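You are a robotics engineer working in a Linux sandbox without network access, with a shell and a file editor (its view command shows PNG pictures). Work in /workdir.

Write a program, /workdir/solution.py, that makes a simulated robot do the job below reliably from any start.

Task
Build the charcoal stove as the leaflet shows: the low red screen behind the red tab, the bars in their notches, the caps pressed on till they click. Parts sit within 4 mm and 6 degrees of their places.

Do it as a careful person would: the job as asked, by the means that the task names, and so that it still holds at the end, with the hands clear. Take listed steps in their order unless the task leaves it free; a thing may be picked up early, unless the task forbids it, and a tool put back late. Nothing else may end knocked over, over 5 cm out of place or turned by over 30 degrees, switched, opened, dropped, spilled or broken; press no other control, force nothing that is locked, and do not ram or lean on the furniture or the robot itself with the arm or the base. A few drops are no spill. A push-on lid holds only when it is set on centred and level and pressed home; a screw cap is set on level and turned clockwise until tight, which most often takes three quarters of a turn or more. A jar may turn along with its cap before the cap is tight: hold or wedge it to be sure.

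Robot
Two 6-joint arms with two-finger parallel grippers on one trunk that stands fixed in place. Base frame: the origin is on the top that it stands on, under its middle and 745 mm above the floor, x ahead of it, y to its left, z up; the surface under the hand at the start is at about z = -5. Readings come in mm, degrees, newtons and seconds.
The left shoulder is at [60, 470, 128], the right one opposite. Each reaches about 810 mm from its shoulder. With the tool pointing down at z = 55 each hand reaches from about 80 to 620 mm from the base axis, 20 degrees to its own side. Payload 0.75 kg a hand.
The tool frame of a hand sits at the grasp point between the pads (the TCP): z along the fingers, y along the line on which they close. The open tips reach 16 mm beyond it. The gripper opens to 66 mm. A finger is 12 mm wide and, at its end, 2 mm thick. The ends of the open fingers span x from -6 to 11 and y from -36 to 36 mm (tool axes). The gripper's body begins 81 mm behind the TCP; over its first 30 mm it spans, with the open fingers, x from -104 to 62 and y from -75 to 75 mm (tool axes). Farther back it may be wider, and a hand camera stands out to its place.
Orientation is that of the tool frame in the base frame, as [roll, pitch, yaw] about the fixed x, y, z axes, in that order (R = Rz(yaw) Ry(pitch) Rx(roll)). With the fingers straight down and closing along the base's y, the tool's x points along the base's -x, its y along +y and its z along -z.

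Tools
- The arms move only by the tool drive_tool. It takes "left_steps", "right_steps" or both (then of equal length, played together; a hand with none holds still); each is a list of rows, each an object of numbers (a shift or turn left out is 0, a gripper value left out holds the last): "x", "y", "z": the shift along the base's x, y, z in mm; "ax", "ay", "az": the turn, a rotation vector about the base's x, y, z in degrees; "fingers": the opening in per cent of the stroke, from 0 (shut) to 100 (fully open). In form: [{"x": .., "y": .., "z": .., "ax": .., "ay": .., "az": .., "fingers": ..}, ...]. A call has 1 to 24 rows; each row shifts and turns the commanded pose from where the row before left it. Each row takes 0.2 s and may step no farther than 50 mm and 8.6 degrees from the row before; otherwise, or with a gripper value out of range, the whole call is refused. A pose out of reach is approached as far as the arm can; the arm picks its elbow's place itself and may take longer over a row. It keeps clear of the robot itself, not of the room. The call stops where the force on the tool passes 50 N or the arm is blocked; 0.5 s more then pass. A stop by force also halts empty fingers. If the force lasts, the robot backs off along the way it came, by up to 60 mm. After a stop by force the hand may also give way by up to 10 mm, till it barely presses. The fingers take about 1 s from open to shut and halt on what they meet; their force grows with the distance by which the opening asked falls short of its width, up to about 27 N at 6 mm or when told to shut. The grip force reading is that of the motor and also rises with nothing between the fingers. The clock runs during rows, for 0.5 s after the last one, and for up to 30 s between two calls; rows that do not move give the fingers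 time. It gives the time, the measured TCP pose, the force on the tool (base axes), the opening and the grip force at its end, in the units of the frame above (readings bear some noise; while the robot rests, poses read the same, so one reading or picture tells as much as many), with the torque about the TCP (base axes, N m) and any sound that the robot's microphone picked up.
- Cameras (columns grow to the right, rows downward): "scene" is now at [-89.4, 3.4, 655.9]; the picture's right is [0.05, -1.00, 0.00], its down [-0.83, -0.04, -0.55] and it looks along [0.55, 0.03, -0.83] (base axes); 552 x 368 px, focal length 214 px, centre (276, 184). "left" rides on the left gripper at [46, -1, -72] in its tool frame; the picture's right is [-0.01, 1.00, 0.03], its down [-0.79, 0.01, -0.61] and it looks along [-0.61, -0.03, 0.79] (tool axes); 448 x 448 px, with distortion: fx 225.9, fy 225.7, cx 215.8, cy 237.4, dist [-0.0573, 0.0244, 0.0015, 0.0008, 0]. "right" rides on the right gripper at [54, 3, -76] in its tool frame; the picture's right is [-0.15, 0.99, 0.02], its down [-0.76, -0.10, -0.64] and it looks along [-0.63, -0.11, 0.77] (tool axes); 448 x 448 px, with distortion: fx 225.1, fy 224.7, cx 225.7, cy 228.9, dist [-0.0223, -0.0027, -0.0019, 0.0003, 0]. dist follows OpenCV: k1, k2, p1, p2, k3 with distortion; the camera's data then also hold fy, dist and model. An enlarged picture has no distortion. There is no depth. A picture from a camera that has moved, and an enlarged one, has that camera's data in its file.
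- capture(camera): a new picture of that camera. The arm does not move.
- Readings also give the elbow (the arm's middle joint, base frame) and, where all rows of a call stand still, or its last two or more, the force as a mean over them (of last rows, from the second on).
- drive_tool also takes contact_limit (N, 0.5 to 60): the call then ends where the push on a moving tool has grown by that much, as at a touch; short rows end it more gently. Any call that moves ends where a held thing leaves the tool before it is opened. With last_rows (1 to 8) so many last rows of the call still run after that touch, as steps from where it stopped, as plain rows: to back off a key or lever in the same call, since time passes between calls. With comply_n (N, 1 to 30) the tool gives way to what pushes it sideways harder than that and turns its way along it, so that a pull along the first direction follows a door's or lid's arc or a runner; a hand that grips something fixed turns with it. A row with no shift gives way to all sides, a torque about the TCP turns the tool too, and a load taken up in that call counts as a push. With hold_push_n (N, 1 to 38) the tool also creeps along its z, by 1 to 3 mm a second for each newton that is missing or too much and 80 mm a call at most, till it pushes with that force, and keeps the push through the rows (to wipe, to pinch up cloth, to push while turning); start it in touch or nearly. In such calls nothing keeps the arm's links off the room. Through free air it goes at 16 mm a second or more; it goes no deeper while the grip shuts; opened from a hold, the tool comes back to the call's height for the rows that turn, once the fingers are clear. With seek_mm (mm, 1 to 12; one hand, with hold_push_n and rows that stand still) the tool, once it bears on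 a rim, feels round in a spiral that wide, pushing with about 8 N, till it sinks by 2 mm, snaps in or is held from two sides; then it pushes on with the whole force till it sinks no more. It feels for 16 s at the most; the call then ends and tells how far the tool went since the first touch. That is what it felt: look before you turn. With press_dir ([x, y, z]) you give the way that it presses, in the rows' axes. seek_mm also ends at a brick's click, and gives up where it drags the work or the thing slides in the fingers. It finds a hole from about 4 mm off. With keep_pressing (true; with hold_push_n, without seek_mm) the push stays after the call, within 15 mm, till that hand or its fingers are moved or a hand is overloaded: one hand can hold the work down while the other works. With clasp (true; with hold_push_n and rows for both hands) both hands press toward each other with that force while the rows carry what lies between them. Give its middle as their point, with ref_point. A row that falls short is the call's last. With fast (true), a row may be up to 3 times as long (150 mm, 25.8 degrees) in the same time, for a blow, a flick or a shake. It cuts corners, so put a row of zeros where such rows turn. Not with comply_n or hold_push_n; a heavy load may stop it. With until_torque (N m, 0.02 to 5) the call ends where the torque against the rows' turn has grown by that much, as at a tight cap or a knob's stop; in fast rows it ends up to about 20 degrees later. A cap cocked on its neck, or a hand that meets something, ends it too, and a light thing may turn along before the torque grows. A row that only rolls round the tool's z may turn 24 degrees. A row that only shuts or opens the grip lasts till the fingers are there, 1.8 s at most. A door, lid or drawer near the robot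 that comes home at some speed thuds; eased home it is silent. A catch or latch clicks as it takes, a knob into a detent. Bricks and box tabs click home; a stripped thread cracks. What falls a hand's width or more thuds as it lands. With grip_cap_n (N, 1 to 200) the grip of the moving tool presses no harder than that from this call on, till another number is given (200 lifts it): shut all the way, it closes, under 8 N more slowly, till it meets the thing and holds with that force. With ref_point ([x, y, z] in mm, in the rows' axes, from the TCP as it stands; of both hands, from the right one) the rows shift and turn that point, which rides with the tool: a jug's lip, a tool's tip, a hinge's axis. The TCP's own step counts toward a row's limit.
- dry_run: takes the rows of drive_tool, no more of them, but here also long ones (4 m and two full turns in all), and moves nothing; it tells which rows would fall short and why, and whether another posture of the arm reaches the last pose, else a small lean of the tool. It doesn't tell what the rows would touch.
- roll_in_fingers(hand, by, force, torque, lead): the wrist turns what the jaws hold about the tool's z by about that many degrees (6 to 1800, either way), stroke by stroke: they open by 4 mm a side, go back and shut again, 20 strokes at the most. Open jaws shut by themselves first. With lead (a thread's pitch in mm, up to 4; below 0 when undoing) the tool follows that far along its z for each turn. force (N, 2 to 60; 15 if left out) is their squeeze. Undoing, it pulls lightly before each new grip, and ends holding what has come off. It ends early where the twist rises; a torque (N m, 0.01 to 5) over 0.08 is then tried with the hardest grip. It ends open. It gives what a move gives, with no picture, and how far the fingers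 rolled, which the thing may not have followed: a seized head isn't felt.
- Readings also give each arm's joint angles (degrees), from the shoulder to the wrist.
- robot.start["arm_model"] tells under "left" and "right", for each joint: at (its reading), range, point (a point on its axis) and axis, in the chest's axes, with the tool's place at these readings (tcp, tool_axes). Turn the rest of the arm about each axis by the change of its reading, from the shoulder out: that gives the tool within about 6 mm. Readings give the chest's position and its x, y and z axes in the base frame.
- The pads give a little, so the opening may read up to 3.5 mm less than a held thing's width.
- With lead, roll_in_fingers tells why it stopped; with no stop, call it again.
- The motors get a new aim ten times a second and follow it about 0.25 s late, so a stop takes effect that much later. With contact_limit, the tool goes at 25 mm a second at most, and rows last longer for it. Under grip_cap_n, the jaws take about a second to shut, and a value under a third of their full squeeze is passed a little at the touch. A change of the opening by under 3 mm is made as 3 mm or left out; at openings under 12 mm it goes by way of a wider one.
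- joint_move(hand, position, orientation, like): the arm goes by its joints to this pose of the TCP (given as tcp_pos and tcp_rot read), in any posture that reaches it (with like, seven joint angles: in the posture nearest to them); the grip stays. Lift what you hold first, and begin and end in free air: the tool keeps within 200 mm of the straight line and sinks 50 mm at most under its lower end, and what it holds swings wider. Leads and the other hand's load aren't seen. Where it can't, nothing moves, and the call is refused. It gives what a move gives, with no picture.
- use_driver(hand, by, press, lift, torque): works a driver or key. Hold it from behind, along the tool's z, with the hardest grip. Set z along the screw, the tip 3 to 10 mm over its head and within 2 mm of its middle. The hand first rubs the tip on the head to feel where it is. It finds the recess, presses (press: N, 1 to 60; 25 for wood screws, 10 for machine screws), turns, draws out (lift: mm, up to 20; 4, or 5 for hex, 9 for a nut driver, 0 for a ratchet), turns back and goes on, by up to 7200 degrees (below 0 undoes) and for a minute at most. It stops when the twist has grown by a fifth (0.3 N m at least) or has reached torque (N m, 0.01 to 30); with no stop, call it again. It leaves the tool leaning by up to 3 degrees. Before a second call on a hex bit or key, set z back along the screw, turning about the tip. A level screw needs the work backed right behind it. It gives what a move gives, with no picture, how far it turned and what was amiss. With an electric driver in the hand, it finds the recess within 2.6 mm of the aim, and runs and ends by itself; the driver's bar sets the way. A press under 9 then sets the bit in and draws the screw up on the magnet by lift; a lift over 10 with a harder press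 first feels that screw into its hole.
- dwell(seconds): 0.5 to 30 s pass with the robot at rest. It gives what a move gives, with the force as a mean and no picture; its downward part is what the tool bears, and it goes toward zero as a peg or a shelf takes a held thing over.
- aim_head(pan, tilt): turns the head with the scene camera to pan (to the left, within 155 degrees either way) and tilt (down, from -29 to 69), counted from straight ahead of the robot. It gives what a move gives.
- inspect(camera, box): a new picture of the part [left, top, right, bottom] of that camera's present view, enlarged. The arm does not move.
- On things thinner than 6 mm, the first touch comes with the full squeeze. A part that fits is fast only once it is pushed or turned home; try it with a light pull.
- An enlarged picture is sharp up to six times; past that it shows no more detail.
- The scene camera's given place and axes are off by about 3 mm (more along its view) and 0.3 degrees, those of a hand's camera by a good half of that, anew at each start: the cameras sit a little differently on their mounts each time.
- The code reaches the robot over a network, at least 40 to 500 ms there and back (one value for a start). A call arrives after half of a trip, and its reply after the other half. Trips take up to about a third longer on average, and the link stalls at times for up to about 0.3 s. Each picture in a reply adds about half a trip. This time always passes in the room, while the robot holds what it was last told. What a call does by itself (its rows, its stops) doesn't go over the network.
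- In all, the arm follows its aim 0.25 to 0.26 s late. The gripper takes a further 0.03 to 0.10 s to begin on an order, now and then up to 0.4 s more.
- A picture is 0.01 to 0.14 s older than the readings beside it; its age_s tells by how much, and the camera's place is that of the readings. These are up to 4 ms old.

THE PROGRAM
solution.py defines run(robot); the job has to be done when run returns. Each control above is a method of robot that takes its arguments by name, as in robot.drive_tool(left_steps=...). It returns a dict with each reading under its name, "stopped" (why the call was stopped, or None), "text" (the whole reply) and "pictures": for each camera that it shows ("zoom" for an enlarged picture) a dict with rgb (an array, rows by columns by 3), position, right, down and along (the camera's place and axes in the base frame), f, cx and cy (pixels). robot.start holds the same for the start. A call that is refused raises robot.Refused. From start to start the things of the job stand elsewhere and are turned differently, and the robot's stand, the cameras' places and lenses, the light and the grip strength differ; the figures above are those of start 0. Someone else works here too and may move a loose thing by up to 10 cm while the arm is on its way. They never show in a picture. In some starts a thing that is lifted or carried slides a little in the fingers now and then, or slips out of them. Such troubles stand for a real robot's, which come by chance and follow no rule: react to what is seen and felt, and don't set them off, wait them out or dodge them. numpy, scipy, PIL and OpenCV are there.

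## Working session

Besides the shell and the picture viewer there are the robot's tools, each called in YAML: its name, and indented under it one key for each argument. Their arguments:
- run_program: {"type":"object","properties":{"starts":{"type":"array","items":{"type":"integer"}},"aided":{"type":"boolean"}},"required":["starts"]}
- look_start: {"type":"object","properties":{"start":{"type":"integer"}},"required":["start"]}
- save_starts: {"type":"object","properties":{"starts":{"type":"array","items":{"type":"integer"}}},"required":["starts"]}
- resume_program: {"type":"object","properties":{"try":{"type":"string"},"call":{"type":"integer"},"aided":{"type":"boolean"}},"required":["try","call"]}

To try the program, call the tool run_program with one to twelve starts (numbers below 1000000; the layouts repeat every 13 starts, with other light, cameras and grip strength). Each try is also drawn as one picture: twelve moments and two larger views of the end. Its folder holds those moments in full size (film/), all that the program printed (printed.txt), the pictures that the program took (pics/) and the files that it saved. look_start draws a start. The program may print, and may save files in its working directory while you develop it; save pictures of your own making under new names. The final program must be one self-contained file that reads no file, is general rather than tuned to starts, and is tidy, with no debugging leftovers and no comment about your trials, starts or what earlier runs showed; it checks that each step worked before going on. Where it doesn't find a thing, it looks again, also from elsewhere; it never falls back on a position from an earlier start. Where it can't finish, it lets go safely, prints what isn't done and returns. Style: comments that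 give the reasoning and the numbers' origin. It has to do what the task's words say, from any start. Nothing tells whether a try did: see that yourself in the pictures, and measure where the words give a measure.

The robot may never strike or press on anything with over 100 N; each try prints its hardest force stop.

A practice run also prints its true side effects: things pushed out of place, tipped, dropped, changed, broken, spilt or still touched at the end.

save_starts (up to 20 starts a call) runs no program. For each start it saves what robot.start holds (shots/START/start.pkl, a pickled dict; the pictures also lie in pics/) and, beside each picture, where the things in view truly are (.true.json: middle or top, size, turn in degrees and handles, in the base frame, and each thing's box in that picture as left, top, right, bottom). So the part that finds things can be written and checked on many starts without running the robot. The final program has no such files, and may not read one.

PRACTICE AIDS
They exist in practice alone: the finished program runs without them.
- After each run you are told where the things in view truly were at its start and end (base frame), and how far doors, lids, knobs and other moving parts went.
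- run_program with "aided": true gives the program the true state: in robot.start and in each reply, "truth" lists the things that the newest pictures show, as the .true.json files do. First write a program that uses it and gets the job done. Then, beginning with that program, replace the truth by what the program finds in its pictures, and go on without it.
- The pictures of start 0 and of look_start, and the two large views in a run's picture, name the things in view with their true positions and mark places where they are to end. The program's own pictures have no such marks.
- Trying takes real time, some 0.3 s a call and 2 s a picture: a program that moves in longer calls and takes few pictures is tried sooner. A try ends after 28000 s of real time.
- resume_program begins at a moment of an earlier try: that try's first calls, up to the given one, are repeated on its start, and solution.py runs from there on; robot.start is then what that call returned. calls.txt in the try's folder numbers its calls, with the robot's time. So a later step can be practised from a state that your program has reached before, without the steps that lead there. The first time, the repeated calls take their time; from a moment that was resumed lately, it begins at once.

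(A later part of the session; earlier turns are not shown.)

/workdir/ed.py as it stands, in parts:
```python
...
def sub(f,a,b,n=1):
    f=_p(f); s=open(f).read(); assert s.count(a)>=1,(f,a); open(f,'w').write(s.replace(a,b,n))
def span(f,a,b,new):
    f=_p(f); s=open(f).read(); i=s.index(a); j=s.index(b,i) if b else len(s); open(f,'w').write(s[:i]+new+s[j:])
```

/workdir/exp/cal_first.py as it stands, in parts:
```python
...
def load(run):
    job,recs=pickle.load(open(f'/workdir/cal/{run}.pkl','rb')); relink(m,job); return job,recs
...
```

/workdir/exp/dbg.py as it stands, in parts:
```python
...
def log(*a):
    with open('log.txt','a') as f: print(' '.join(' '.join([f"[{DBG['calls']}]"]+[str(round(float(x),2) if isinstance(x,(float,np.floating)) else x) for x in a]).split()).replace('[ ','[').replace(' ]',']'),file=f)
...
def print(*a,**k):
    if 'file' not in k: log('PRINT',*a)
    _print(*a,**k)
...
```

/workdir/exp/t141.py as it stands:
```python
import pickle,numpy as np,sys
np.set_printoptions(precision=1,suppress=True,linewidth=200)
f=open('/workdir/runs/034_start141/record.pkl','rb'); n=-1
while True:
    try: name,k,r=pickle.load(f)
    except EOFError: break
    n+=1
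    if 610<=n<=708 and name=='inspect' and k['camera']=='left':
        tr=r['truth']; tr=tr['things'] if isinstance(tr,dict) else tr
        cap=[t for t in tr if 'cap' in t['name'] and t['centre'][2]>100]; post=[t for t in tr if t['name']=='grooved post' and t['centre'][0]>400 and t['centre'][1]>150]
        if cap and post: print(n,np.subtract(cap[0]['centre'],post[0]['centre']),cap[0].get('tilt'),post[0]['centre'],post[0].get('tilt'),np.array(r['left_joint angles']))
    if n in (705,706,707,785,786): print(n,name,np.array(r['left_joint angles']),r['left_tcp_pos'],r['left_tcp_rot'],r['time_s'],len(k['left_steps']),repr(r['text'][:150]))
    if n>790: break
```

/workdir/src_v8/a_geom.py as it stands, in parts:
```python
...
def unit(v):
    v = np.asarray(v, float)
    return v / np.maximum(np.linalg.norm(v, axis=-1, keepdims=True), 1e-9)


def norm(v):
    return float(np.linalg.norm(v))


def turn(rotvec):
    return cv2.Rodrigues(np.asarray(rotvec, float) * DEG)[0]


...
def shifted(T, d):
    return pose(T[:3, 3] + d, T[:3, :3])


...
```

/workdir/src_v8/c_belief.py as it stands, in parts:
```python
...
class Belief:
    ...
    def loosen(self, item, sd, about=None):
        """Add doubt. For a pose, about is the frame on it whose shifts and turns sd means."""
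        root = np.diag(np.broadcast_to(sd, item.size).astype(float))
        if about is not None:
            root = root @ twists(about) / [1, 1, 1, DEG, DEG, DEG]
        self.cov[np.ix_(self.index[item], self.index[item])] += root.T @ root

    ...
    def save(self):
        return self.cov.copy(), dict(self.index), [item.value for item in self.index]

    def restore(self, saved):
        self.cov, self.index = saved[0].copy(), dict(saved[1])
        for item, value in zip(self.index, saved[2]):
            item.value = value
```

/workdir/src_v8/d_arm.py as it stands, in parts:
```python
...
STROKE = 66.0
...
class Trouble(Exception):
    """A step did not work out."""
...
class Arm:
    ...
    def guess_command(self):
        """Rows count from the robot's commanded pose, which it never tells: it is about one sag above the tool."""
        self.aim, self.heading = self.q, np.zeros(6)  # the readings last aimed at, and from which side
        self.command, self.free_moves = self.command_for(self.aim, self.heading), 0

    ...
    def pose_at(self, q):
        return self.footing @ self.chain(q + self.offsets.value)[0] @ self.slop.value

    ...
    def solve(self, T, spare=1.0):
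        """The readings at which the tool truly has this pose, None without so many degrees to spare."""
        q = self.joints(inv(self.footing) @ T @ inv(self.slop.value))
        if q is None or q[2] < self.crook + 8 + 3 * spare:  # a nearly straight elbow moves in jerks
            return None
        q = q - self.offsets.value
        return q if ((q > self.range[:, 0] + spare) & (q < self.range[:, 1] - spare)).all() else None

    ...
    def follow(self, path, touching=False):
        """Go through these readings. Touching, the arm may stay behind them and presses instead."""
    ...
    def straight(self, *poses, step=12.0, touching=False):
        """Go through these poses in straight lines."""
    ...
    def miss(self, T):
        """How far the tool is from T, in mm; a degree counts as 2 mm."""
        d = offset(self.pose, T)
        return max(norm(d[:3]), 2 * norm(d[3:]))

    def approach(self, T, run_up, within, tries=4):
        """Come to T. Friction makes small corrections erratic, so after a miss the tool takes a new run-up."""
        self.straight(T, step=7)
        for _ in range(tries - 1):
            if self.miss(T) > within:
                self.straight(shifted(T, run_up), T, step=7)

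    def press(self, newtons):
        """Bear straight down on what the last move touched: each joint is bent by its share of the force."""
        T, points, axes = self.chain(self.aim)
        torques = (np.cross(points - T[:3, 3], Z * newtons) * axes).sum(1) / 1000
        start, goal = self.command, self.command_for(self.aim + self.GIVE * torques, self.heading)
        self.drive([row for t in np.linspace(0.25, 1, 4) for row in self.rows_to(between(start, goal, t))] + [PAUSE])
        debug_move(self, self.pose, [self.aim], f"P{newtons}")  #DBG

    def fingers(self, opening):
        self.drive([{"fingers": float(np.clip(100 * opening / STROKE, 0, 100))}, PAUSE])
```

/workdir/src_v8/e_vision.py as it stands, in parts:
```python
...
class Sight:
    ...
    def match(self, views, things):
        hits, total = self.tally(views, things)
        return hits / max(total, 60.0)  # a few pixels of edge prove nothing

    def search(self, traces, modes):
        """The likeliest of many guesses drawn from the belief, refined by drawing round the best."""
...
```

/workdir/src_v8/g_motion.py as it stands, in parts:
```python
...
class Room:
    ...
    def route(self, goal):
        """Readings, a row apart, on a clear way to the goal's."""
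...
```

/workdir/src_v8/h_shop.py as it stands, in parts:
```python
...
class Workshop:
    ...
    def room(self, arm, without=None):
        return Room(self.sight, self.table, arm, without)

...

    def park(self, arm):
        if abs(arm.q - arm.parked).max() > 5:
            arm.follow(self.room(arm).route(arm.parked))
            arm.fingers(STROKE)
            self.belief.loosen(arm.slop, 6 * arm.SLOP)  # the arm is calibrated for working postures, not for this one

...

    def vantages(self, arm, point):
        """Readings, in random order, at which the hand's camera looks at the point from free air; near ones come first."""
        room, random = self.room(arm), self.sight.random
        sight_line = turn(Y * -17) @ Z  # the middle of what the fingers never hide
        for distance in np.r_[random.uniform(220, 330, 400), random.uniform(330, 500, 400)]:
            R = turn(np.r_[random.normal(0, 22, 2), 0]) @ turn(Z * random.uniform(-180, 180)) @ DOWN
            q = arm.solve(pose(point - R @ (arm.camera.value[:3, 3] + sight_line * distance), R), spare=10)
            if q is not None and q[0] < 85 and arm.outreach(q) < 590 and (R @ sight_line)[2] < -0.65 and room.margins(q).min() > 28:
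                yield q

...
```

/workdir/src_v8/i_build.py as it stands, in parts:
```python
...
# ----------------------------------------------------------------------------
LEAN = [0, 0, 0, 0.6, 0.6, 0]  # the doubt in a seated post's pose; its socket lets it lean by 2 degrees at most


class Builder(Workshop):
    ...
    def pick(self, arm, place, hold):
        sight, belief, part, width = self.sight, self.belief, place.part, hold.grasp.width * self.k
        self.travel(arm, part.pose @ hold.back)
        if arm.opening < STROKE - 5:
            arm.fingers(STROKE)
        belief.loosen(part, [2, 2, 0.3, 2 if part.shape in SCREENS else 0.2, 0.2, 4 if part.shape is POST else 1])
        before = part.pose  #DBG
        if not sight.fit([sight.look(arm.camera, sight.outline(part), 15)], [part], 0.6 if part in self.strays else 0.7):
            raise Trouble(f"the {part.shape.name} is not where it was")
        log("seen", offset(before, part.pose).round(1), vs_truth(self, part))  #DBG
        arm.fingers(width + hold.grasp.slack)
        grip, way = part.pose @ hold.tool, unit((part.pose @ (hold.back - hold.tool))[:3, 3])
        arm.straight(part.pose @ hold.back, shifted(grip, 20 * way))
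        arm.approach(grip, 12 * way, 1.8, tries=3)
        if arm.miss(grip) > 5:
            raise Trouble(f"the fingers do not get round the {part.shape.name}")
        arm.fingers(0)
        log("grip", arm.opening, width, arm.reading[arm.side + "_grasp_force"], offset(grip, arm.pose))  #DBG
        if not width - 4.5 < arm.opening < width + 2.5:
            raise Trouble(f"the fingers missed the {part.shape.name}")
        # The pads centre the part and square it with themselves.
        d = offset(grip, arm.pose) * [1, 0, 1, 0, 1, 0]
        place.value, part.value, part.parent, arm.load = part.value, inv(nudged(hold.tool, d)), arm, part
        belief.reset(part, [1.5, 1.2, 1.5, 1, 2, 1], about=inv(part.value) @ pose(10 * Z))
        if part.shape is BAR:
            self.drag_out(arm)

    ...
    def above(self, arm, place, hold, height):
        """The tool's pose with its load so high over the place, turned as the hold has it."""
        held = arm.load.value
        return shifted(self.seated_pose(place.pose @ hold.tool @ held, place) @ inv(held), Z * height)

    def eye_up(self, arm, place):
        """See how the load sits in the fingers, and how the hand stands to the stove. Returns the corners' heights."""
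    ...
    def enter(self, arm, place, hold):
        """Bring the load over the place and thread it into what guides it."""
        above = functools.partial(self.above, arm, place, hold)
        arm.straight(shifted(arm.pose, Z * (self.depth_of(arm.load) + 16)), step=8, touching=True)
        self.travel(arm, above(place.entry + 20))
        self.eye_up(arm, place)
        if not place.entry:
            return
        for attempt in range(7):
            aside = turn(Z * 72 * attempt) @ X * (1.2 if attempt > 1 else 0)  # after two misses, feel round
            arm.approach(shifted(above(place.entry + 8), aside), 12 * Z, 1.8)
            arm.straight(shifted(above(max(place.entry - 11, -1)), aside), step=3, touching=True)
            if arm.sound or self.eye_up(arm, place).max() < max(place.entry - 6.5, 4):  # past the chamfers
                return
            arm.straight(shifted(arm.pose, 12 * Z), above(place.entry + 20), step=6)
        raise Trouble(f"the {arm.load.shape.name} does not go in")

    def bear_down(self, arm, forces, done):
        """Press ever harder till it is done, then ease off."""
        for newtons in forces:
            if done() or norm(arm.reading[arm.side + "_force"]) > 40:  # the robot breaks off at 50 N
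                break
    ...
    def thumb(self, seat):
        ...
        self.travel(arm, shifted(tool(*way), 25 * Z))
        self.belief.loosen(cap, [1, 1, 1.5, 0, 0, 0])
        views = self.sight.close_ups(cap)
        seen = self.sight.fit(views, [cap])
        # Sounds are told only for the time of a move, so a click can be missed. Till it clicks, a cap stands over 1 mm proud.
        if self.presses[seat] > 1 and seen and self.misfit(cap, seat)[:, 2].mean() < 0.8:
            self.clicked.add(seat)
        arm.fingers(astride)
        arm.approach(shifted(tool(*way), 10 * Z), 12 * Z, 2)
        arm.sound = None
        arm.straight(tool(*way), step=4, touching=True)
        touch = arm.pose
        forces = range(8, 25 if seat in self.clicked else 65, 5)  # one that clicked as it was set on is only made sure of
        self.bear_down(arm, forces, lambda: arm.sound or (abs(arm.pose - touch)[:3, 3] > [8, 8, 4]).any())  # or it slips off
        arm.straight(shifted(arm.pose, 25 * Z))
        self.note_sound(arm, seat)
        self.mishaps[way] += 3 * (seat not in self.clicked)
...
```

```bash
cd /workdir && cat src/g_motion.py
```

```text
# ----------------------------------------------------------------------------
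# Planning: clear ways and workable grasps
# ----------------------------------------------------------------------------
# The head's pole with its foot, and the arms' turrets with theirs.
ROBOT_BULK = np.array([box((-130, 25), (-25, 25), (0, 700)), box((-60, 58), (-58, 58), (0, 40))]
                      + [box((-150, 60 + r), (y - r, y + r), (0, z)) for y in (-470, 470) for r, z in ((65, 170), (95, 25))])
HAND_BULK = np.array([box((-25, 25), (-60, 60), (-81, TIP)), box((-104, 70), (-75, 75), (-240, -62))])
CLUTTER = 50.0  # the rack and the trays of food are not modelled; they are lower than this


class Room:
    """What one arm has to keep clear of."""

    def __init__(self, sight, table, arm, without=None):
        self.arm, self.k, self.floor = arm, sight.k, table.pose[2, 3]
        self.solids = [(inv(t.pose), t.shape.bulk * sight.k) for t in sight.things if t not in (without, arm.load)]
        self.solids += [(inv(other.pose_at(other.parked)), HAND_BULK) for other in sight.arms if other is not arm]
        self.solids.append((pose(), ROBOT_BULK))

    def gap(self, points):
        gap = 40.0
        for to_local, boxes in self.solids:
            local, reach = apply(to_local, points), max(gap, 0)
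            near = ((local > boxes[:, 0].min(0) - reach) & (local < boxes[:, 1].max(0) + reach)).all(1)
            if near.any():
                gap = min(gap, box_distance(boxes, local[near]).min())
        return gap

    def gaps(self, q, opening):
        """Clearance of the fingers with their load, of the rest of the arm, and the height of the former."""
        arm = self.arm
        T, joints = arm.pose_at(q), arm.chain(q)[1]
        tips = both_fingers(FINGER_SKIN, opening)
        if arm.load:
            tips.append(apply(arm.load.value, arm.load.shape.skin * self.k))
        tips, palm = apply(T, np.vstack(tips)), apply(T, PALM_SKIN)
        forearm = np.linspace(joints[2], joints[3], 15)[:, None] + spots([-25, 25], [-25, 25], [-30])
        body = np.vstack([palm, forearm.reshape(-1, 3)])
        lowest = body[:, 2].min() - self.floor  # the table counts as nearer than it is, for the clutter on it
        return self.gap(tips), min(self.gap(body), max(lowest - 25, lowest / 3.6)), tips[:, 2].min() - self.floor

    def risk(self, T, opening):
        """The cost of working at this pose: 0 in free air, infinite where the hand cannot be."""
        q = self.arm.solve(T, spare=4)
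        if q is None:
            return np.inf
        tips, body, height = self.gaps(q, opening)
        if tips < 0.5 or body < 5 or height < 0.5:
            return np.inf
        ends = apply(T, np.vstack(both_fingers(FINGER_SKIN[FINGER_SKIN[:, 2] > 0], opening)))
        cramped = tips < 5 and self.gap(np.vstack([ends + miss for miss in spots([-3, 3], [-3, 3], [0])])) < 0  # a hand misses by 3 mm
        return (max(0, 30 - body) / 18) ** 2 + 3 * cramped

    def margins(self, q):
        return np.array(self.gaps(q, self.arm.opening)) - [0, 8, CLUTTER]

    def route(self, goal):
        """Readings, a row apart, on a clear way to the goal's."""
        arm, start = self.arm, self.arm.q
        ends = [(q, self.margins(q)) for q in (start, goal)]

        def distance(a, b):  # roughly what the hand covers, in mm
            return norm((a - b) * [7, 7, 6, 3.5, 4, 3])

        def leg(a, b, step):
            return list(np.linspace(a, b, int(distance(a, b) / step) + 2)[1:])

        def clear(q, wanted):  # from the ends, the margins grow to what is wanted over 170 mm, the height faster
            growth = np.array([wanted / 170, wanted / 170, 0.3])
            needed = np.min([margins - 3 + distance(q, end) * growth for end, margins in ends], axis=0)
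            return (self.margins(q) > np.minimum(needed, wanted)).all()

        def raised(q, lift):
            T = shifted(arm.pose_at(q), lift)
            inward = unit((arm.shoulder - T[:3, 3]) * [1, 1, 0]) * lift[2]
            lifts = (arm.solve(shifted(T, pull * inward), 3) for pull in (0, 0.5, -0.5, 1, -1, 2))
            return next((lifted for lifted in lifts if lifted is not None), q)

        def detours():
            yield []
            for a, b in sorted(itertools.product((30, 80, 150, 220), repeat=2), key=sum):
                yield [raised(start, a * Z), raised(goal, b * Z)]
            for _ in range(80):
                a, b = (raised(q, np.r_[random.normal(0, 0.35, 2), 1] * random.uniform(30, 220)) for q in (start, goal))
                yield [a, b]
                drawn_in = random.uniform([20, -40, 75, 0, 75], [80, -10, 105, 0, 105])  # high up near its own shoulder
                yield [a, np.r_[drawn_in, (a[5] + b[5]) / 2], b]

        random = np.random.default_rng(0)
        for wanted in (25, 15, 6):
            for detour in detours():
                legs = list(zip([start] + detour, detour + [goal]))
                if all(clear(q, wanted) for step in (999, 14) for a, b in legs for q in leg(a, b, step)):
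                    # The arm cuts corners by about half a row, so rows are short near the ends and in tight ways.
                    path = [start]
                    for q in (q for a, b in legs for q in leg(a, b, 2)):
                        if distance(q, path[-1]) > min([1.8 * wanted] + [8 + 0.35 * distance(q, end) for end, _ in ends]):
                            path.append(q)
                    log("ROUTE", wanted, len(detour), len(path)) if wanted < 25 or len(detour) > 2 else 0  #DBG
                    return path[1:] + [goal]
        log("NOWAY", ends, arm.load and arm.load.shape.name)  #DBG
        raise Trouble(f"the {arm.side} hand finds no clear way")


class Grasp:
    """A way to hold a part: a point in it, how far the tips bite past that, and the tool's tilt about the closing line.

    A tilt below zero has the camera on the lower side. The fingers open by slack beyond the part's width.
    """

    def __init__(self, width, slack, along, height, bite, tilt, cost):
        self.width, self.slack, self.bite, self.tilt, self.cost = width, slack, bite, tilt, cost
        self.point = np.array([along, 0, height])

    def tool(self, spin, k):
        """The tool's pose in the part's frame, with the hand turned round the part by spin."""
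        return pose(R=turn(Z * spin)) @ pose(self.point * k, DOWN @ turn(Y * self.tilt)) @ pose((self.bite - TIP) * Z)


@functools.cache
def grasps(shape):
    """Each grasp has shallower and narrower variants for where the fingertips lack room."""
    return [Grasp(width, slack * share, x, z, bite - less, tilt, cost + less + extra)
            for width, slack, x, z, bite, tilt, cost in deep_grasps(shape)
            for less in (0, 2.5) for share, extra in ((1, 0), (0.55, 2.5), (0.3, 12))]


def deep_grasps(shape):
    """Tilting lengthens the arm's reach and rights what has fallen over, but makes pushing less straight."""
    tilts = [0] + [s * t for t in (12, 22, 30, 38, 46) for s in (-1, 1)]
    if shape is POST:  # held near its middle, it does not pivot so easily in the fingers
        return [(20, 18, 0, z, bite, t, (t / 25) ** 2 + (t > 0) + ((z - 70) / 27) ** 4 + 5 - bite)
                for z in (70, 95, 110, 30) for bite in (5, 0) for t in tilts + [-58, 58, -75, -90]]
    if shape is CAP:  # the fingertips, 12 mm wide, end 2 mm above its underside
        all_round = [*tilts, *range(60, 121, 15), *range(-120, -59, 15), *wrap(np.add(tilts, 180))]
        bites = {t: np.clip((6.2 - 6 * abs(np.sin(t * DEG))) / abs(np.cos(t * DEG)), 2.5, 9) for t in all_round}
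        return [(26, 16, 0, 8, bite, t, min(t / 25, 3, key=abs) ** 2 + (t > 0)) for t, bite in bites.items()]
    if shape is GRATE:
        return [(12, 20, 0, 29, 6, t, (t / 30) ** 2) for t in tilts]
    if shape is BAR:
        return [(12, 14, x, 6 + abs(t) / 20, 5, t, (t / 30) ** 2 + abs(x) ** 0.5)
                for t in tilts for x in (0, -20, 20, -50, 50, -80, 80, -105, 105)]
    return [(2, 18, x, shape.bounds[1, 2] - depth, 5, t, ((t - 8) / 25) ** 2 + abs(x) / 3 + (22 - depth) / 14)
            for t in tilts for x in (0, -20, 20) for depth in (22, 11)]


class Hold:
    """A grasp at one place: the tool's pose in the part's frame, and the same drawn back clear of it."""

    def __init__(self, grasp, tool, back, cost):
        self.grasp, self.tool, self.back, self.cost = grasp, tool, back, cost


def strain(arm, T):
    """The cost of the posture for a pose.

    A straight elbow or wrist and a twisted forearm make small moves coarse. At
    full stretch the joints' friction alone reads as a force near the robot's
    limit, so that is a last resort.
    """
    q = arm.solve(T, spare=4)
    if q is None:
        return np.inf
    outreach = arm.outreach(q)
    excess = [(outreach - 490) / 45, (62 - q[2]) / 16, (35 - q[4]) / 15, abs(q[3]) / 80, (abs(q[5]) - 90) / 120]
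    return norm(np.maximum(excess, 0)) ** 2 + 20 * (q[2] < 38 or outreach > 590)


def best_hold(room, shape, grasp, T, lift):
    """How the room's arm can best hold a part at pose T and lift it so far, or None."""
    arm, k, best = room.arm, room.k, None
    if box_distance(shape.bulk * k, apply(grasp.tool(0, k), PALM_SKIN)).min() < 6:
        return None
    tools = [grasp.tool(spin, k) for spin in np.arange(0, 360, max(20, 360 / shape.symmetry))]
    options = [(max(strain(arm, shifted(T @ tool, Z * h)) for h in (0, lift)), tool) for tool in tools]
    opening = grasp.width * k + grasp.slack
    for cost, tool in sorted(options, key=lambda option: option[0]):
        grip = T @ tool
        rise = apply(T, shape.skin * k)[:, 2].max() - apply(grip, TIP * Z)[2] + 22
        for way in (-grip[:3, 2], Z) if grip[2, 2] < -0.4 else ():
            back, risk = shifted(grip, way * rise / way[2]), 0
            for P in [between(grip, back, t) for t in (0, 0.33, 0.67, 1)] + [shifted(grip, Z * h) for h in np.arange(lift, 5, -20)]:
                if cost + risk >= (best.cost if best else np.inf):
                    break
                risk = max(risk, room.risk(P, opening), strain(arm, P) - cost)
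            if cost + risk < (best.cost if best else np.inf):
                best = Hold(grasp, tool, inv(T) @ back, cost + risk)
    return best


class Place(Thing):
    """Where a part is or may be put. Entry is how far above it the part first meets what guides it."""

    def __init__(self, name, shape, T, parent, entry, part=None):
        super().__init__(shape, T, parent)
        self.name, self.entry, self.part = name, entry, part


Move = collections.namedtuple("Move", "cost arm start start_hold end end_hold")


class Planner:
    """Chooses part, hand and grasp, and any way stations where the part changes hands or grasps."""

    DETOUR = 3.0  # a stop on the way is worth about as much as a grasp tilted by 45 degrees

    def __init__(self, shape, arms, room_for, mishaps):
        self.shape, self.arms, self.room_for, self.mishaps = shape, arms, functools.cache(room_for), mishaps
        self.grasps = sorted(grasps(shape), key=lambda grasp: grasp.cost)
        self.holds = {}

    def hold(self, arm, grasp, place):
        if (arm, grasp, place) not in self.holds:
            self.holds[arm, grasp, place] = best_hold(self.room_for(arm, place.part), self.shape, grasp, place.pose, place.entry + 20)
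        return self.holds[arm, grasp, place]

    def move(self, start, end, budget):
        """The cheapest single move between two places, None if there is none within the budget."""
        best = None
        for grasp, arm in itertools.product(self.grasps, self.arms):
            cost = grasp.cost + self.mishaps[arm, grasp]
            there = cost < budget and self.hold(arm, grasp, end)
            here = there and cost + there.cost < budget and self.hold(arm, grasp, start)
            if here and cost + there.cost + here.cost < budget:
                budget = cost + there.cost + here.cost
                best = Move(budget, arm, start, here, end, there)
        return best

    def first_move(self, starts, stations, seat):
        """The first move of the cheapest chain from any start to the seat, sought backward from the seat."""
        best, budget, frontier, stations = None, 100.0, {seat: 0.0}, list(stations)
        while frontier:
            place = min(frontier, key=frontier.get)
            spent = frontier.pop(place)
            for start in starts:
                move = self.move(start, place, budget - spent)
                if move:
                    best, budget = move, spent + move.cost
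            stations = [station for station in stations if station is not place]
            for station in stations:
                move = self.move(station, place, min(budget, frontier.get(station, budget)) - spent - self.DETOUR)
                if move:
                    frontier[station] = spent + self.DETOUR + move.cost
        return best
```

```bash
cd /workdir && sed -i "s/,np.array(r\['left_joint angles'\]))$/,J)/; s/^    n+=1/    n+=1; J=np.array(r['left_joint angles']) if 'left_joint angles' in r else J/" exp/t141.py && python3 exp/t141.py
```

```text
614 [ 0. -1. 90.] 0 [442.0, 190.0, 79.0] 0 [36.5 13.2  0.  82.9  0.8 70.3  7. ]
619 [ 2. -2. 74.] 2 [444.0, 190.0, 79.0] 2 [36.5 13.1  0.  86.4  0.4 64.9  7.4]
625 [ 6. -2. 73.] 18 [442.0, 190.0, 79.0] 0 [36.  12.1  0.  88.7  1.3 61.3  6.9]
631 [ 1.  1. 74.] 1 [444.0, 189.0, 79.0] 2 [ 36.9   1.7   0.  108.3  -2.7  33.2   8.5]
637 [ 5. -4. 74.] 12 [443.0, 190.0, 79.0] 1 [ 36.8   3.3   0.  105.8  -1.5  35.7   7.6]
643 [ 4. -3. 75.] 1 [444.0, 190.0, 79.0] 2 [ 36.2  -0.9   0.  117.4  -1.6  14.9   4.8]
649 [ 7. -3. 74.] 1 [444.0, 190.0, 79.0] 2 [ 35.8  -0.4   0.  116.3   0.5  16.3   2.8]
655 [ 4. -2. 74.] 1 [444.0, 189.0, 79.0] 2 [ 35.5  -0.9   0.  117.2   4.1  15.5  -1.6]
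661 [ 3. -2. 92.] 2 [442.0, 190.0, 79.0] 0 [ 36.5  -2.5   0.  114.1  -1.8  21.7   5. ]
666 [ 1. -3. 75.] 2 [444.0, 190.0, 79.0] 1 [ 36.2  -1.8   0.  119.5   0.7  11.8   1.9]
672 [ 3. -3. 75.] 1 [444.0, 190.0, 79.0] 2 [ 35.8  -1.2   0.  118.    2.6  13.8   0.1]
678 [ 4. -2. 74.] 1 [444.0, 190.0, 79.0] 2 [ 35.5  -1.1   0.  117.9   3.6  14.2  -0.7]
684 [ 4. -4. 74.] 1 [444.0, 190.0, 79.0] 2 [ 35.8  -1.    0.  117.8   2.1  14.2   0.6]
690 [ 6. -3. 75.] 1 [444.0, 189.0, 79.0] 2 [ 35.7  -0.8   0.  117.7   1.4  13.7   1.3]
696 [ 8. -1. 74.] 1 [444.0, 189.0, 79.0] 2 [ 35.2  -0.7   0.  117.5   3.7  13.9  -0.9]
702 [ 4. -2. 75.] 1 [444.0, 189.0, 79.0] 2 [ 35.6  -1.3   0.  118.7   3.4  12.4  -0.6]
705 drive_tool [ 36.1  -3.9   0.  114.    1.1  22.    1.8] [438.2, 192.9, 193.7] [-176.4, 47.8, 148.2] 1163.3 4 'time_s: 1163.3\nleft_tcp_pos: [438.2, 192.9, 193.7]\nleft_tcp_rot: [-176.4, 47.8, 148.2]\nleft_force: [1.9, -1.5, -6.9]\nleft_moment: [-0.18, -0.16, 0.02]'
706 drive_tool [ 87.1  29.    0.   66.7 -40.5 106.  116.2] [205.8, 50.2, 191.9] [-179.0, 45.6, -146.6] 1169.5 24 'time_s: 1169.5\nleft_tcp_pos: [205.8, 50.2, 191.9]\nleft_tcp_rot: [-179.0, 45.6, -146.6]\nleft_force: [0.1, 9.7, -2.0]\nleft_moment: [0.1, 0.14, 0.12]\nlef'
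707 drive_tool [ 93.4  48.9   0.   59.5 -35.8 100.2 129.4] [146.8, -1.6, 45.3] [-179.4, 45.5, -146.4] 1171.5 10 'time_s: 1171.5\nleft_tcp_pos: [146.8, -1.6, 45.3]\nleft_tcp_rot: [-179.4, 45.5, -146.4]\nleft_force: [1.0, 15.1, 1.1]\nleft_moment: [0.2, -0.12, 0.12]\nlef'
785 drive_tool [ 54.5   5.4   0.   47.   15.6 125.5 -85.2] [215.3, 176.8, 409.2] [177.9, 12.5, 30.8] 1273.7 24 'time_s: 1273.7\nleft_tcp_pos: [215.3, 176.8, 409.2]\nleft_tcp_rot: [177.9, 12.5, 30.8]\nleft_force: [6.7, -8.9, 10.7]\nleft_moment: [-0.27, -0.08, -0.01]\n'
786 drive_tool [ 88.4 -13.1   0.  128.1 -70.4  35.2  31.1] [179.2, 79.7, 203.0] [125.5, 26.5, 58.7] 1278.6 21 'time_s: 1278.6\nleft_tcp_pos: [179.2, 79.7, 203.0]\nleft_tcp_rot: [125.5, 26.5, 58.7]\nleft_force: [-0.8, -0.9, 4.0]\nleft_mean force: [-1.01, -1.27, 4.56'
```

```bash
cd /workdir; cat > exp/errs.py <<'E'
import re,glob,sys,numpy as np
E=[]
for f in sorted(glob.glob('/workdir/runs/0[23]*_start*/log.txt')):
    if f.split('/')[3]<'026': continue
    big=[]
    for l in open(f):
        m=re.match(r'\[(\d+)\] mv ([lr]) n=(\d+) \[(.*?)\] err \[(.*?)\] \[(.*?)\]',l)
        if m:
            e=max(np.linalg.norm(np.array(m[5].split(),float)),2*np.linalg.norm(np.array(m[6].split(),float))); E.append(e)
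            if e>7: big.append((int(m[1]),m[2],int(m[3]),round(e)))
    big=[b for b in big if b[0]>20]
    if big: print(f.split('/')[3],len(big),big[:9])
print(len(E),np.percentile(E,[50,90,99,99.5,99.9]))
E
python3 exp/errs.py; cat exp/attempts.py; for r in 031 033 034; do python3 exp/attempts.py $r; done
```

```text
026_start38 5 [(39, 'l', 30, 8), (157, 'l', 4, 7), (551, 'r', 3, 8), (569, 'l', 3, 9), (611, 'r', 3, 8)]
026_start39 1 [(682, 'r', 3, 9)]
026_start40 4 [(567, 'r', 3, 10), (907, 'r', 3, 8), (908, 'r', 3, 7), (1058, 'r', 18, 7)]
026_start41 2 [(665, 'l', 25, 7), (856, 'l', 4, 9)]
026_start42 3 [(433, 'r', 10, 8), (522, 'l', 15, 13), (875, 'r', 3, 10)]
026_start44 1 [(155, 'l', 4, 12)]
026_start45 1 [(936, 'r', 4, 7)]
026_start46 2 [(263, 'r', 9, 8), (267, 'r', 15, 8)]
026_start47 5 [(287, 'l', 18, 8), (425, 'l', 15, 8), (521, 'l', 27, 7), (525, 'l', 5, 9), (763, 'l', 28, 9)]
026_start48 4 [(143, 'l', 31, 8), (147, 'l', 3, 9), (254, 'l', 24, 7), (761, 'r', 27, 8)]
026_start49 3 [(103, 'l', 4, 15), (837, 'l', 3, 8), (976, 'r', 3, 8)]
027_start50 2 [(53, 'r', 28, 8), (936, 'r', 3, 7)]
027_start51 4 [(555, 'l', 28, 7), (740, 'l', 26, 8), (802, 'r', 3, 10), (888, 'r', 4, 9)]
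027_start52 23 [(99, 'l', 4, 12), (136, 'l', 4, 8), (198, 'l', 4, 10), (307, 'r', 22, 9), (315, 'r', 20, 8), (577, 'r', 24, 9), (626, 'r', 34, 7), (667, 'r', 23, 9), (702, 'r', 24, 9)]
027_start53 7 [(156, 'l', 4, 8), (409, 'l', 3, 8), (776, 'r', 3, 9), (1242, 'l', 20, 8), (1306, 'l', 32, 9), (1549, 'l', 30, 10), (1572, 'l', 23, 7)]
027_start54 5 [(321, 'r', 2, 8), (648, 'l', 3, 10), (712, 'l', 26, 9), (783, 'r', 4, 8), (832, 'r', 4, 7)]
027_start55 4 [(286, 'r', 2, 7), (324, 'l', 26, 7), (924, 'l', 32, 7), (935, 'l', 3, 9)]
027_start56 3 [(564, 'l', 3, 7), (788, 'l', 28, 10), (894, 'l', 28, 7)]
027_start57 2 [(910, 'r', 4, 7), (1045, 'r', 3, 7)]
027_start58 10 [(630, 'l', 29, 9), (641, 'l', 3, 12), (1708, 'l', 24, 7), (1797, 'r', 20, 8), (1854, 'l', 34, 8), (1976, 'l', 31, 8), (2147, 'l', 28, 9), (2332, 'l', 28, 9), (2492, 'l', 29, 10)]
027_start59 1 [(938, 'r', 3, 7)]
027_start60 3 [(339, 'l', 3, 8), (762, 'l', 3, 8), (1018, 'r', 3, 10)]
027_start61 5 [(100, 'l', 4, 8), (254, 'l', 17, 9), (305, 'r', 19, 9), (383, 'l', 3, 7), (665, 'r', 23, 9)]
028_start63 2 [(228, 'r', 20, 11), (347, 'l', 2, 11)]
028_start68 1 [(347, 'l', 2, 8)]
030_start82 2 [(376, 'r', 24, 9), (379, 'r', 10, 8)]
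030_start83 5 [(236, 'r', 9, 11), (540, 'r', 3, 11), (613, 'l', 3, 8), (793, 'r', 3, 9), (1029, 'r', 3, 10)]
030_start85 2 [(281, 'r', 19, 8), (929, 'r', 4, 8)]
030_start86 4 [(101, 'l', 4, 16), (188, 'r', 8, 8), (762, 'l', 23, 8), (1005, 'l', 25, 9)]
030_start87 4 [(133, 'l', 4, 7), (227, 'r', 8, 11), (457, 'l', 2, 8), (911, 'l', 13, 9)]
030_start89 2 [(100, 'l', 4, 7), (532, 'r', 3, 10)]
030_start90 1 [(190, 'r', 7, 9)]
030_start91 3 [(585, 'r', 4, 8), (623, 'r', 25, 8), (627, 'r', 2, 7)]
030_start92 2 [(223, 'r', 8, 10), (597, 'l', 3, 9)]
031_start100 4 [(65, 'r', 18, 9), (616, 'r', 22, 11), (660, 'l', 29, 8), (771, 'l', 28, 8)]
031_start103 7 [(695, 'r', 3, 15), (696, 'r', 3, 14), (697, 'r', 3, 14), (699, 'r', 4, 9), (731, 'r', 3, 15), (732, 'r', 3, 15), (733, 'r', 3, 15)]
031_start96 2 [(529, 'r', 3, 8), (851, 'r', 18, 8)]
031_start97 1 [(838, 'r', 5, 8)]
031_start99 3 [(684, 'r', 21, 8), (688, 'r', 1, 8), (703, 'r', 7, 10)]
033_start122 1 [(594, 'l', 28, 8)]
033_start126 1 [(549, 'r', 23, 9)]
033_start128 1 [(555, 'r', 5, 7)]
033_start129 1 [(550, 'l', 3, 7)]
034_start130 1 [(53, 'r', 24, 8)]
034_start131 1 [(577, 'r', 26, 9)]
034_start136 1 [(403, 'l', 4, 7)]
034_start137 2 [(528, 'r', 5, 8), (529, 'r', 3, 8)]
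034_start139 3 [(385, 'r', 5, 8), (622, 'r', 23, 7), (782, 'l', 28, 7)]
034_start141 48 [(707, 'l', 32, 25), (754, 'l', 34, 23), (780, 'l', 25, 23), (786, 'l', 32, 178), (791, 'l', 41, 179), (795, 'l', 64, 177), (799, 'l', 66, 177), (803, 'l', 66, 176), (805, 'l', 5, 178)]
16998 [  1.77200451   3.74966665   7.50623728   9.15109245 191.49371021]
import glob,re,collections,sys,numpy as np
Q=collections.defaultdict(collections.Counter); odd=[]
for f in sorted(sum([glob.glob(f'/workdir/runs/{p}_*/log.txt') for p in sys.argv[1:]],[])):
    name=None
    for l in open(f):
        if ' plan ' in l:
            m=re.search(r'-> (.*?) (left|right) \[',l); name=m.group(1).split()[-1] if 'way' not in m.group(1) else None; n=0; p=0; c=l.split()[0]
        if ' inhand ' in l and name: n+=1
        if re.search(r'mv .P',l) and name: p+=1
        if ' placed ' in l and name:
            Q[name][n]+=1
            if name=='cap': Q['press'][p]+=1
            if n>{'screen':6}.get(name,3) or p>8: odd.append(f"{f.split('/')[3]}{c}{name}:{n}/{p}")
            name=None
for k,v in Q.items(): print(k,sorted(v.items()))
print(' '.join(odd))
grate [(2, 24)]
post [(2, 46), (3, 1), (4, 1)]
screen [(5, 47), (6, 1)]
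bar [(2, 36)]
cap [(1, 1), (2, 42), (5, 1), (6, 2), (10, 1), (11, 1)]
press [(0, 10), (2, 10), (3, 28)]
031_start100[806]cap:6/3 031_start103[824]cap:10/2 031_start104[732]cap:5/2 031_start95[196]post:4/0 031_start96[693]cap:11/0 031_start97[812]cap:6/2
grate [(2, 24)]
post [(2, 47), (3, 1)]
screen [(5, 49), (6, 1)]
bar [(2, 35), (3, 1)]
cap [(1, 2), (2, 46)]
press [(0, 7), (2, 5), (3, 36)]

grate [(2, 24)]
post [(2, 46), (3, 2)]
screen [(5, 47), (6, 1)]
bar [(2, 34), (3, 2)]
cap [(1, 3), (2, 40), (3, 1), (13, 1)]
press [(0, 10), (2, 4), (3, 31)]
034_start134[642]cap:13/3
```

```bash
cd /workdir && cat > exp/capfirst.py <<'E'
import re,glob,sys,numpy as np
R=[]
for f in sorted(glob.glob('/workdir/runs/0[23]*_start*/log.txt')):
    if f.split('/')[3]<'028': continue
    st=None
    for l in open(f):
        if ' plan ' in l: st='go' if re.search(r'-> \w+ \w+ cap',l) else None; tilt=l.split(']')[-1].split()[0]; who=l.split('->')[1].split('[')[0]
        m=re.match(r'\[(\d+)\] mv ([lr]T?) n=(\d+) \[(.*?)\] err \[(.*?)\] \[(.*?)\]',l)
        if st=='go' and ' inhand ' in l: st='eyed'
        elif st=='eyed' and m:
            e=np.array(m[5].split(),float)
            if 'T' in m[2]: post=e; st='down'
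            else: pre=e
        elif st=='down' and ' inhand ' in l:
            mis=np.array(re.search(r'misfit \[(.*?)\]',l)[1].split(),float).reshape(2,3).mean(0)
            R.append((f.split('/')[3],l.split()[0],who,tilt,pre,post,mis.round(1))); st=None
n=np.array([np.linalg.norm(r[4][:2]) for r in R]); miss=np.array([r[6][2]>4 for r in R])
for a,b in ((0,.5),(.5,.8),(.8,1.1),(1.1,1.4),(1.4,9)): s=(n>=a)&(n<b); print(a,b,s.sum(),miss[s].sum())
for r in R:
    if r[6][2]>4: print(*r)
z=np.array([r[6][2] for r in R]); print(np.percentile(z[~miss],[0,5,50,95,100]), np.percentile([r[5][2] for r in R if r[6][2]<4],[0,5,50,95,100]))
print(np.percentile([np.linalg.norm(r[5][:2]) for r in R if r[6][2]<4],[5,50,90,95,100]))
E
python3 exp/capfirst.py
```

```text
0 0.5 38 0
0.5 0.8 52 0
0.8 1.1 44 3
1.1 1.4 38 5
1.4 9 21 3
028_start68 [657]  back left cap left  0 [-1.   0.4 -0.4] [ 2.1 -0.9 10.4] [-1.4 -0.3  9.4]
030_start85 [988]  back right cap right  -30 [1.7 0.7 1.4] [ 2.7  2.3 10.4] [2.2 1.4 9.4]
030_start85 [1177]  front right cap right  0 [-1.  -0.7 -0.7] [-1.1  2.2 10.5] [-1.4 -2.   9.4]
031_start100 [826]  front right cap right  0 [-0.1 -1.2 -0.3] [-0.   1.3 10.6] [-0.6 -1.8  9.4]
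031_start103 [845]  front left cap left  0 [1.1 0.5 0.2] [ 2.6 -3.2  9.6] [1.  0.  8.8]
031_start104 [755]  front right cap right  0 [-0.2 -1.   0.7] [-0.6  1.3 10.4] [-0.8 -2.2  9.4]
031_start96 [716]  back left cap left  0 [-0.  -0.8  2. ] [ 2.5 -1.7 10.8] [-0.5 -1.1  9.2]
031_start97 [835]  front right cap right  -22 [-0.5  1.4  0.5] [ 0.   3.3 10.5] [-0.8  1.2  9.7]
034_start134 [669]  front left cap left  0 [-1.3  0.  -1.4] [ 0.1 -1.7  9.3] [0.6 3.8 9.6]
034_start136 [591]  back left cap left  0 [-0.9 -1.1 -0. ] [ 1.1 -1.3  9.5] [-1.4 -1.6  9. ]
034_start141 [620]  back left cap left  -12 [ 0.1 -1.3 -1. ] [ 3.8 -2.9 10. ] [ 0.7 -2.3  9.4]
[0.6 1.  1.4 1.6 3.4] [1.5 2.  2.4 2.8 4.7]
[0.28451197 1.06284802 2.05717421 2.28035085 4.07185461]
```

```bash
cd /workdir && awk '/^\[66[0-9]\]/{f=1} f' runs/034_start134/log.txt | grep "inhand\|PRINT\|FAIL\|placed\|plan\|mv lT" | cut -c1-170 | head -34
```

```text
[661] inhand [0. -0.2 -2.9 -0.2 0.8 -0.1] 0.93 misfit [-1.5 -0.7 22.6 -1.2 -0.4 22.5] est-true [2.9 -5.7 -0.8] yaw 8.0 tilt 0.4/1
[666] mv lT n=6 [1.3 -0. -16.1] err [0.1 -1.7 9.3] [-0.6 -1.2 0.] F [-6. 0. 28.] w 26.9
[669] inhand [-0.6 0. 1.3 0.6 2.7 -0.] 0.88 misfit [0.6 3.8 8.1 0.6 3.8 11.1] est-true [1.9 -8.2 7.2] yaw 7.5 tilt 3.4/4
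[672] mv lT n=6 [-0.3 -1. -17.5] err [0. -2.6 4.9] [-0.2 -0.9 -0.5] F [0. -2. 16.] w 26.2
[675] fit#209 cap scene+left+right q=0.49 zz=0.8 FAIL
[675] fit#210 cap scene+left+right q=0.47 zz=0.7 FAIL
[675] inhand [-4. -0.1 1.1 -0. 8.5 0.1] 0.49 misfit [-0.6 1.2 2.8 -0.7 1.1 6.5] est-true [3.8 -3. -1.8] yaw 3.2 tilt 5.9/34
[678] mv lT n=6 [0.7 0.2 -17.6] err [1.7 -1.2 5.8] [-0. -0.6 -0.2] F [-1. -4. 21.] w 26.2
[681] fit#212 cap scene+left+right q=0.45 zz=0.1 FAIL
[681] fit#213 cap scene+left+right q=0.44 zz=0.1 FAIL
[681] fit#214 cap scene+left+right q=0.44 zz=0.1 FAIL
[681] PRINT Trying again: the cap is not seen in the hand
[682] mv lT n=4 [-0. -0. 22.] err [-0.5 0.5 -0.7] [0.3 0.3 -0.5] F [2. -0. -6.] w 26.2
[686] fit#216 cap scene+left+right q=0.44 zz=0.7 FAIL
[686] fit#218 cap scene+left+right q=0.46 zz=0.5 FAIL
[686] inhand [-0.4 0.1 0.5 0.1 1.8 0.1] 0.46 misfit [2.4 -1.1 29.7 2.3 -1.2 29.3] est-true [4.2 -2.9 -1.7] yaw 5.3 tilt 1.7/39
[688] mv lT n=6 [0.1 -0. -16.9] err [0.3 -2.3 4.3] [0. -0.6 -0.6] F [-2. -2. 18.] w 25.3
[691] fit#222 cap scene+left+right q=0.64 zz=0.7 FAIL
[691] inhand [-0.9 0.1 2.6 -0.1 3.1 -0.1] 0.63 misfit [-1.3 -1.5 5.2 -1.1 -1.3 6.8] est-true [3.2 -2.1 -0.3] yaw 1.8 tilt 3.1/33
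[694] mv lT n=6 [0.6 0.7 -17.6] err [0.2 -2.1 7.3] [-0.3 -0.6 -0.2] F [-3. -3. 24.] w 25.3
[697] fit#225 cap scene+left+right q=0.58 zz=0.6 FAIL
[697] fit#226 cap scene+left+right q=0.58 zz=0.7 FAIL
[697] inhand [-0.2 0.1 0.4 0.1 2.3 0.] 0.57 misfit [-0.7 -2.5 6. -0.8 -2.6 7.3] est-true [3.4 -3.1 0.4] yaw 2.2 tilt 2.4/36
[700] mv lT n=7 [0.4 0.3 -18.5] err [0.1 -3. 8.1] [-0.4 -0.7 -0.1] F [-6. -4. 28.] w 25.3
[703] fit#229 cap scene+left+right q=0.66 zz=0.6 FAIL
[703] fit#230 cap scene+left+right q=0.66 zz=0.6 FAIL
[703] inhand [0.4 0.2 -0.7 0.1 1.1 -0.] 0.67 misfit [-1. -3. 5.6 -1.1 -3.1 6.3] est-true [3.1 -3.1 -0.3] yaw 3.2 tilt 1.3/38
[706] mv lT n=6 [-1.3 -0.3 -17.4] err [-0.2 -3.1 7.1] [-0.4 -0.6 -0.5] F [-2. -4. 23.] w 25.3
[709] fit#233 cap scene+left+right q=0.71 zz=0.1 FAIL
[709] fit#234 cap scene+left+right q=0.70 zz=0.1 FAIL
[709] inhand [-0.1 0. 0.3 -0. -0.4 -0.] 0.69 misfit [-1. -3.5 6.2 -1.2 -3.7 6.6] est-true [3.1 -2.8 0.2] yaw 3.0 tilt 0.1/39
[712] mv lT n=6 [-0.1 -0.3 -17.4] err [-1.3 -3.1 7.2] [-0.1 -0.8 -0.6] F [-3. -3. 24.] w 25.3
[715] fit#237 cap scene+left+right q=0.75 zz=0.1 FAIL
[715] fit#238 cap scene+left+right q=0.72 zz=0.1 FAIL
```

```bash
cd /workdir && cat > /tmp/e.py <<'E'
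from ed import *
span('d_arm','    def approach(self','    def press(self','''    def approach(self, T, run_up, tolerances=(1.8, 1.8)):
        """Come to T, within so many mm across the run-up.

        Friction makes small corrections erratic, so after a miss the tool takes a new run-up, with the next tolerance.
        """
        self.straight(T, step=7)
        for tolerance in tolerances:
            if self.miss(T) < 2 and norm(np.cross((self.pose - T)[:3, 3], unit(run_up))) < tolerance:
                break
            self.straight(shifted(T, run_up), T, step=7)

''')
sub('i_build','arm.approach(grip, 12 * way, 1.8, tries=3)','arm.approach(grip, 12 * way)')
sub('i_build','10 * Z), 12 * Z, 2)','10 * Z), 12 * Z, (1.5, 1.8, 2))')
span('i_build','''        self.eye_up(arm, place)
        if not place.entry:''','''        raise Trouble(f"the {arm.load.shape.name} does not go in")''','''        for attempt in range(7):
            self.eye_up(arm, place)
            if not place.entry:
                return
            aside = turn(Z * 72 * attempt) @ X * (1.2 if attempt > 1 else 0)  # after two misses, feel round
            arm.approach(shifted(above(place.entry + 8), aside), 12 * Z, THREADING)
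            arm.straight(shifted(above(max(place.entry - 11, -1)), aside), step=3, touching=True)
            unpressed = self.belief.save()
            if arm.sound or self.eye_up(arm, place).max() < max(place.entry - 6.5, 4):  # past the chamfers
                return
            self.belief.restore(unpressed)  # a post that the miss has pushed aside springs back
            arm.straight(shifted(arm.pose, 12 * Z), above(place.entry + 20), step=6)
''')
sub('i_build','''lean by 2 degrees at most
''','''lean by 2 degrees at most
THREADING = (0.7, 0.7, 0.8, 0.8, 0.9, 1.1, 1.5)  # mm, try by try; from 0.8 mm off, a cap is sure to find its pin
''')
span('h_shop','    def park(self','    def vantages','''    def go(self, arm, goal):
        """Go to these readings. A row that falls short shifts the robot's command for good, which shows as a wide miss."""
        for _ in range(3):
            arm.follow(self.room(arm).route(goal))
            if arm.miss(arm.pose_at(goal)) < 12:
                return
            arm.guess_command()
        raise Trouble(f"the {arm.side} hand does not get where it is sent")

    def park(self, arm):
        if abs(arm.q - arm.parked).max() > 5:
            self.go(arm, arm.parked)
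            arm.fingers(STROKE)
            self.belief.loosen(arm.slop, 6 * arm.SLOP)  # the arm is calibrated for working postures, not for this one

    def travel(self, arm, T):
        for other in self.arms:
            if other is not arm:
                self.park(other)
        goal = arm.solve(T)
        if goal is None:
            raise Trouble(f"the {arm.side} hand cannot reach that far")
        self.go(arm, goal)

''')
E
PYTHONPATH=. python3 /tmp/e.py; cat src/c_belief.py | sed -n 20,81p; for f in runs/03[34]_*/log.txt; do grep " mv " $f | head -2 | cut -c1-100; done | awk '{print $3,$9,$10,$11,$12,$13,$14}' | head -48 | paste - - - -
```

```text
        super().__init__(T)
        self.shape, self.parent = shape, parent

    @property
    def pose(self):
        return self.parent.pose @ self.value if self.parent else self.value

    def levers(self):
        """How the pose follows each unknown that it hangs on."""
        return {**(self.parent.levers() if self.parent else {}), self: twists(self.pose)}


class Belief:
    def __init__(self):
        self.index, self.cov = {}, np.zeros((0, 0))

    def reset(self, item, sd, about=None):
        """Forget what was learnt of the item; it is now known to within sd."""
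        if item not in self.index:
            self.index[item] = len(self.cov) + np.arange(item.size)
            self.cov = np.pad(self.cov, (0, item.size))
        self.fade(item, 0.0)
        self.loosen(item, sd, about)
        return item

    def fade(self, item, share):
        i = self.index[item]
        self.cov[i] *= share
        self.cov[:, i] *= share

    def loosen(self, item, sd, about=None):
        """Add doubt. For a pose, about is the frame on it whose shifts and turns sd means."""
        root = np.diag(np.broadcast_to(sd, item.size).astype(float))
        if about is not None:
            root = root @ twists(about) / [1, 1, 1, DEG, DEG, DEG]
        self.cov[np.ix_(self.index[item], self.index[item])] += root.T @ root

    def unsettle(self, part):
        """Allow for a small shift, which is hardest to notice along the part's length."""
        size = part.shape.bounds[1] - part.shape.bounds[0]
        self.loosen(part, np.r_[2 + size / 35, 2, 2, 2], about=pose(part.shape.bounds.mean(0)))

    def modes(self, items):
        """Columns: changes of the whole state, of unit likelihood, that span the doubt in items."""
        i = np.concatenate([self.index[item] for item in items])
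        size, axes = np.linalg.eigh(self.cov[np.ix_(i, i)])
        keep = size > 1e-10
        return self.cov[:, i] @ axes[:, keep] / np.sqrt(size[keep])

    def move(self, d):
        for item, i in self.index.items():
            item.move(d[i])

    def save(self):
        return self.cov.copy(), dict(self.index), [item.value for item in self.index]

    def restore(self, saved):
        self.cov, self.index = saved[0].copy(), dict(saved[1])
        for item, value in zip(self.index, saved[2]):
            item.value = value


l [-1. -1.1 -1.9] [-0.1 -0.3 -0.4]	r [-0.8 0.7 -1.8] [0.3 0. 0.1]	l [0.5 -0.9 -1.1] [-0.1 -0.2 -0.]	r [-1.5 1.4 -2.3] [0.1 -0.2 0.3]
l [0.1 -0.3 -1.1] [-0.2 -0.3 -0.3]	r [-0.6 1. -1.6] [-0.1 -0.2 0.4]	l [-0. -0.1 -1.1] [-0.3 -0.6 -0.]	r [-0.7 1.2 -2.] [0. -0.4 0.4]
l [0.3 -1.7 -2.2] [-0.1 -0.2 -0.2]	r [-0.5 0.6 -2.8] [0.3 -0.1 0.1]	l [-0.5 -1.7 -1.4] [0.1 -0.1 -0.4]	r [-0.6 2.2 -1.8] [0.1 -0.2 0.5]
l [-0.1 -1.3 -1.1] [-0.2 -0.1 -0.2]	r [-1.5 1.6 -1.6] [0.2 -0.3 0.2]	l [-0.8 -0.7 -1.8] [-0.1 -0.2 -0.2]	r [-1. 1.7 -3.] [0. -0.3 0.5]
l [-0.4 -1.1 -2.3] [-0.3 -0.3 -0.4]	r [-1.1 1.2 -1.2] [-0. -0.3 0.1]	l [-0.5 -1.3 -0.8] [-0. -0.4 -0.2]	r [-0.8 1. -0.6] [-0. -0.2 0.4]
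l [0.1 -1.3 -1.6] [-0.2 -0.2 -0.5]	r [-1. 1.3 -1.1] [0.2 -0.1 0.3]	l [-1. -1.5 -2.2] [-0.1 0. -0.3]	r [-0.2 0.8 -2.1] [0.2 -0.2 0.5]
l [-0.4 -0.7 -1.8] [-0.1 -0.3 -0.3]	r [-0. 1.6 -2.] [0.2 -0.1 0.5]	l [-1.6 -1.7 -3.] [-0. -0.3 -0.3]	r [-1.8 2.7 -2.1] [-0.1 -0.5 0.5]
l [-0.7 -1.6 -1.2] [-0. -0.3 -0.3]	r [-0.5 1.3 -2.6] [0.2 -0. 0.4]	l [-0.7 -1.2 -1.7] [-0.1 -0.5 -0.2]	r [-1.6 2.4 -1.2] [-0.1 -0.3 0.5]
l [0.2 -0.7 -0.9] [-0. -0.1 -0.3]	r [-0.7 0.1 -2.5] [0.1 -0.2 -0.]	l [0. -1.7 -1.7] [0. -0.1 -0.3]	r [0.3 1.1 -1.8] [0. -0.3 0.4]
l [0.5 -1.2 -1.8] [-0.4 -0.2 -0.2]	r [-0.5 2. -1.8] [-0.2 -0.2 0.4]	l [-0.1 -1.2 -2.6] [0.2 -0.1 -0.5]	r [-0.6 0.9 -1.2] [-0. -0.2 0.2]
l [-0.2 -1.4 -1.6] [-0.1 -0.3 -0.5]	r [-1.1 1.5 -1.7] [0.3 -0.1 0.4]	l [-0.9 -1.6 -2.5] [-0.1 -0.2 -0.4]	r [0.2 1.1 -1.6] [-0. -0.2 0.2]
l [0.2 -1.7 -0.8] [-0.2 -0.2 -0.3]	r [-1.6 1.4 -1.8] [0.2 -0.2 0.3]	l [-1.2 -0.4 -1.6] [-0.3 -0.4 -0.3]	r [-0.5 1.5 -1.9] [0.1 -0.3 0.3]
```

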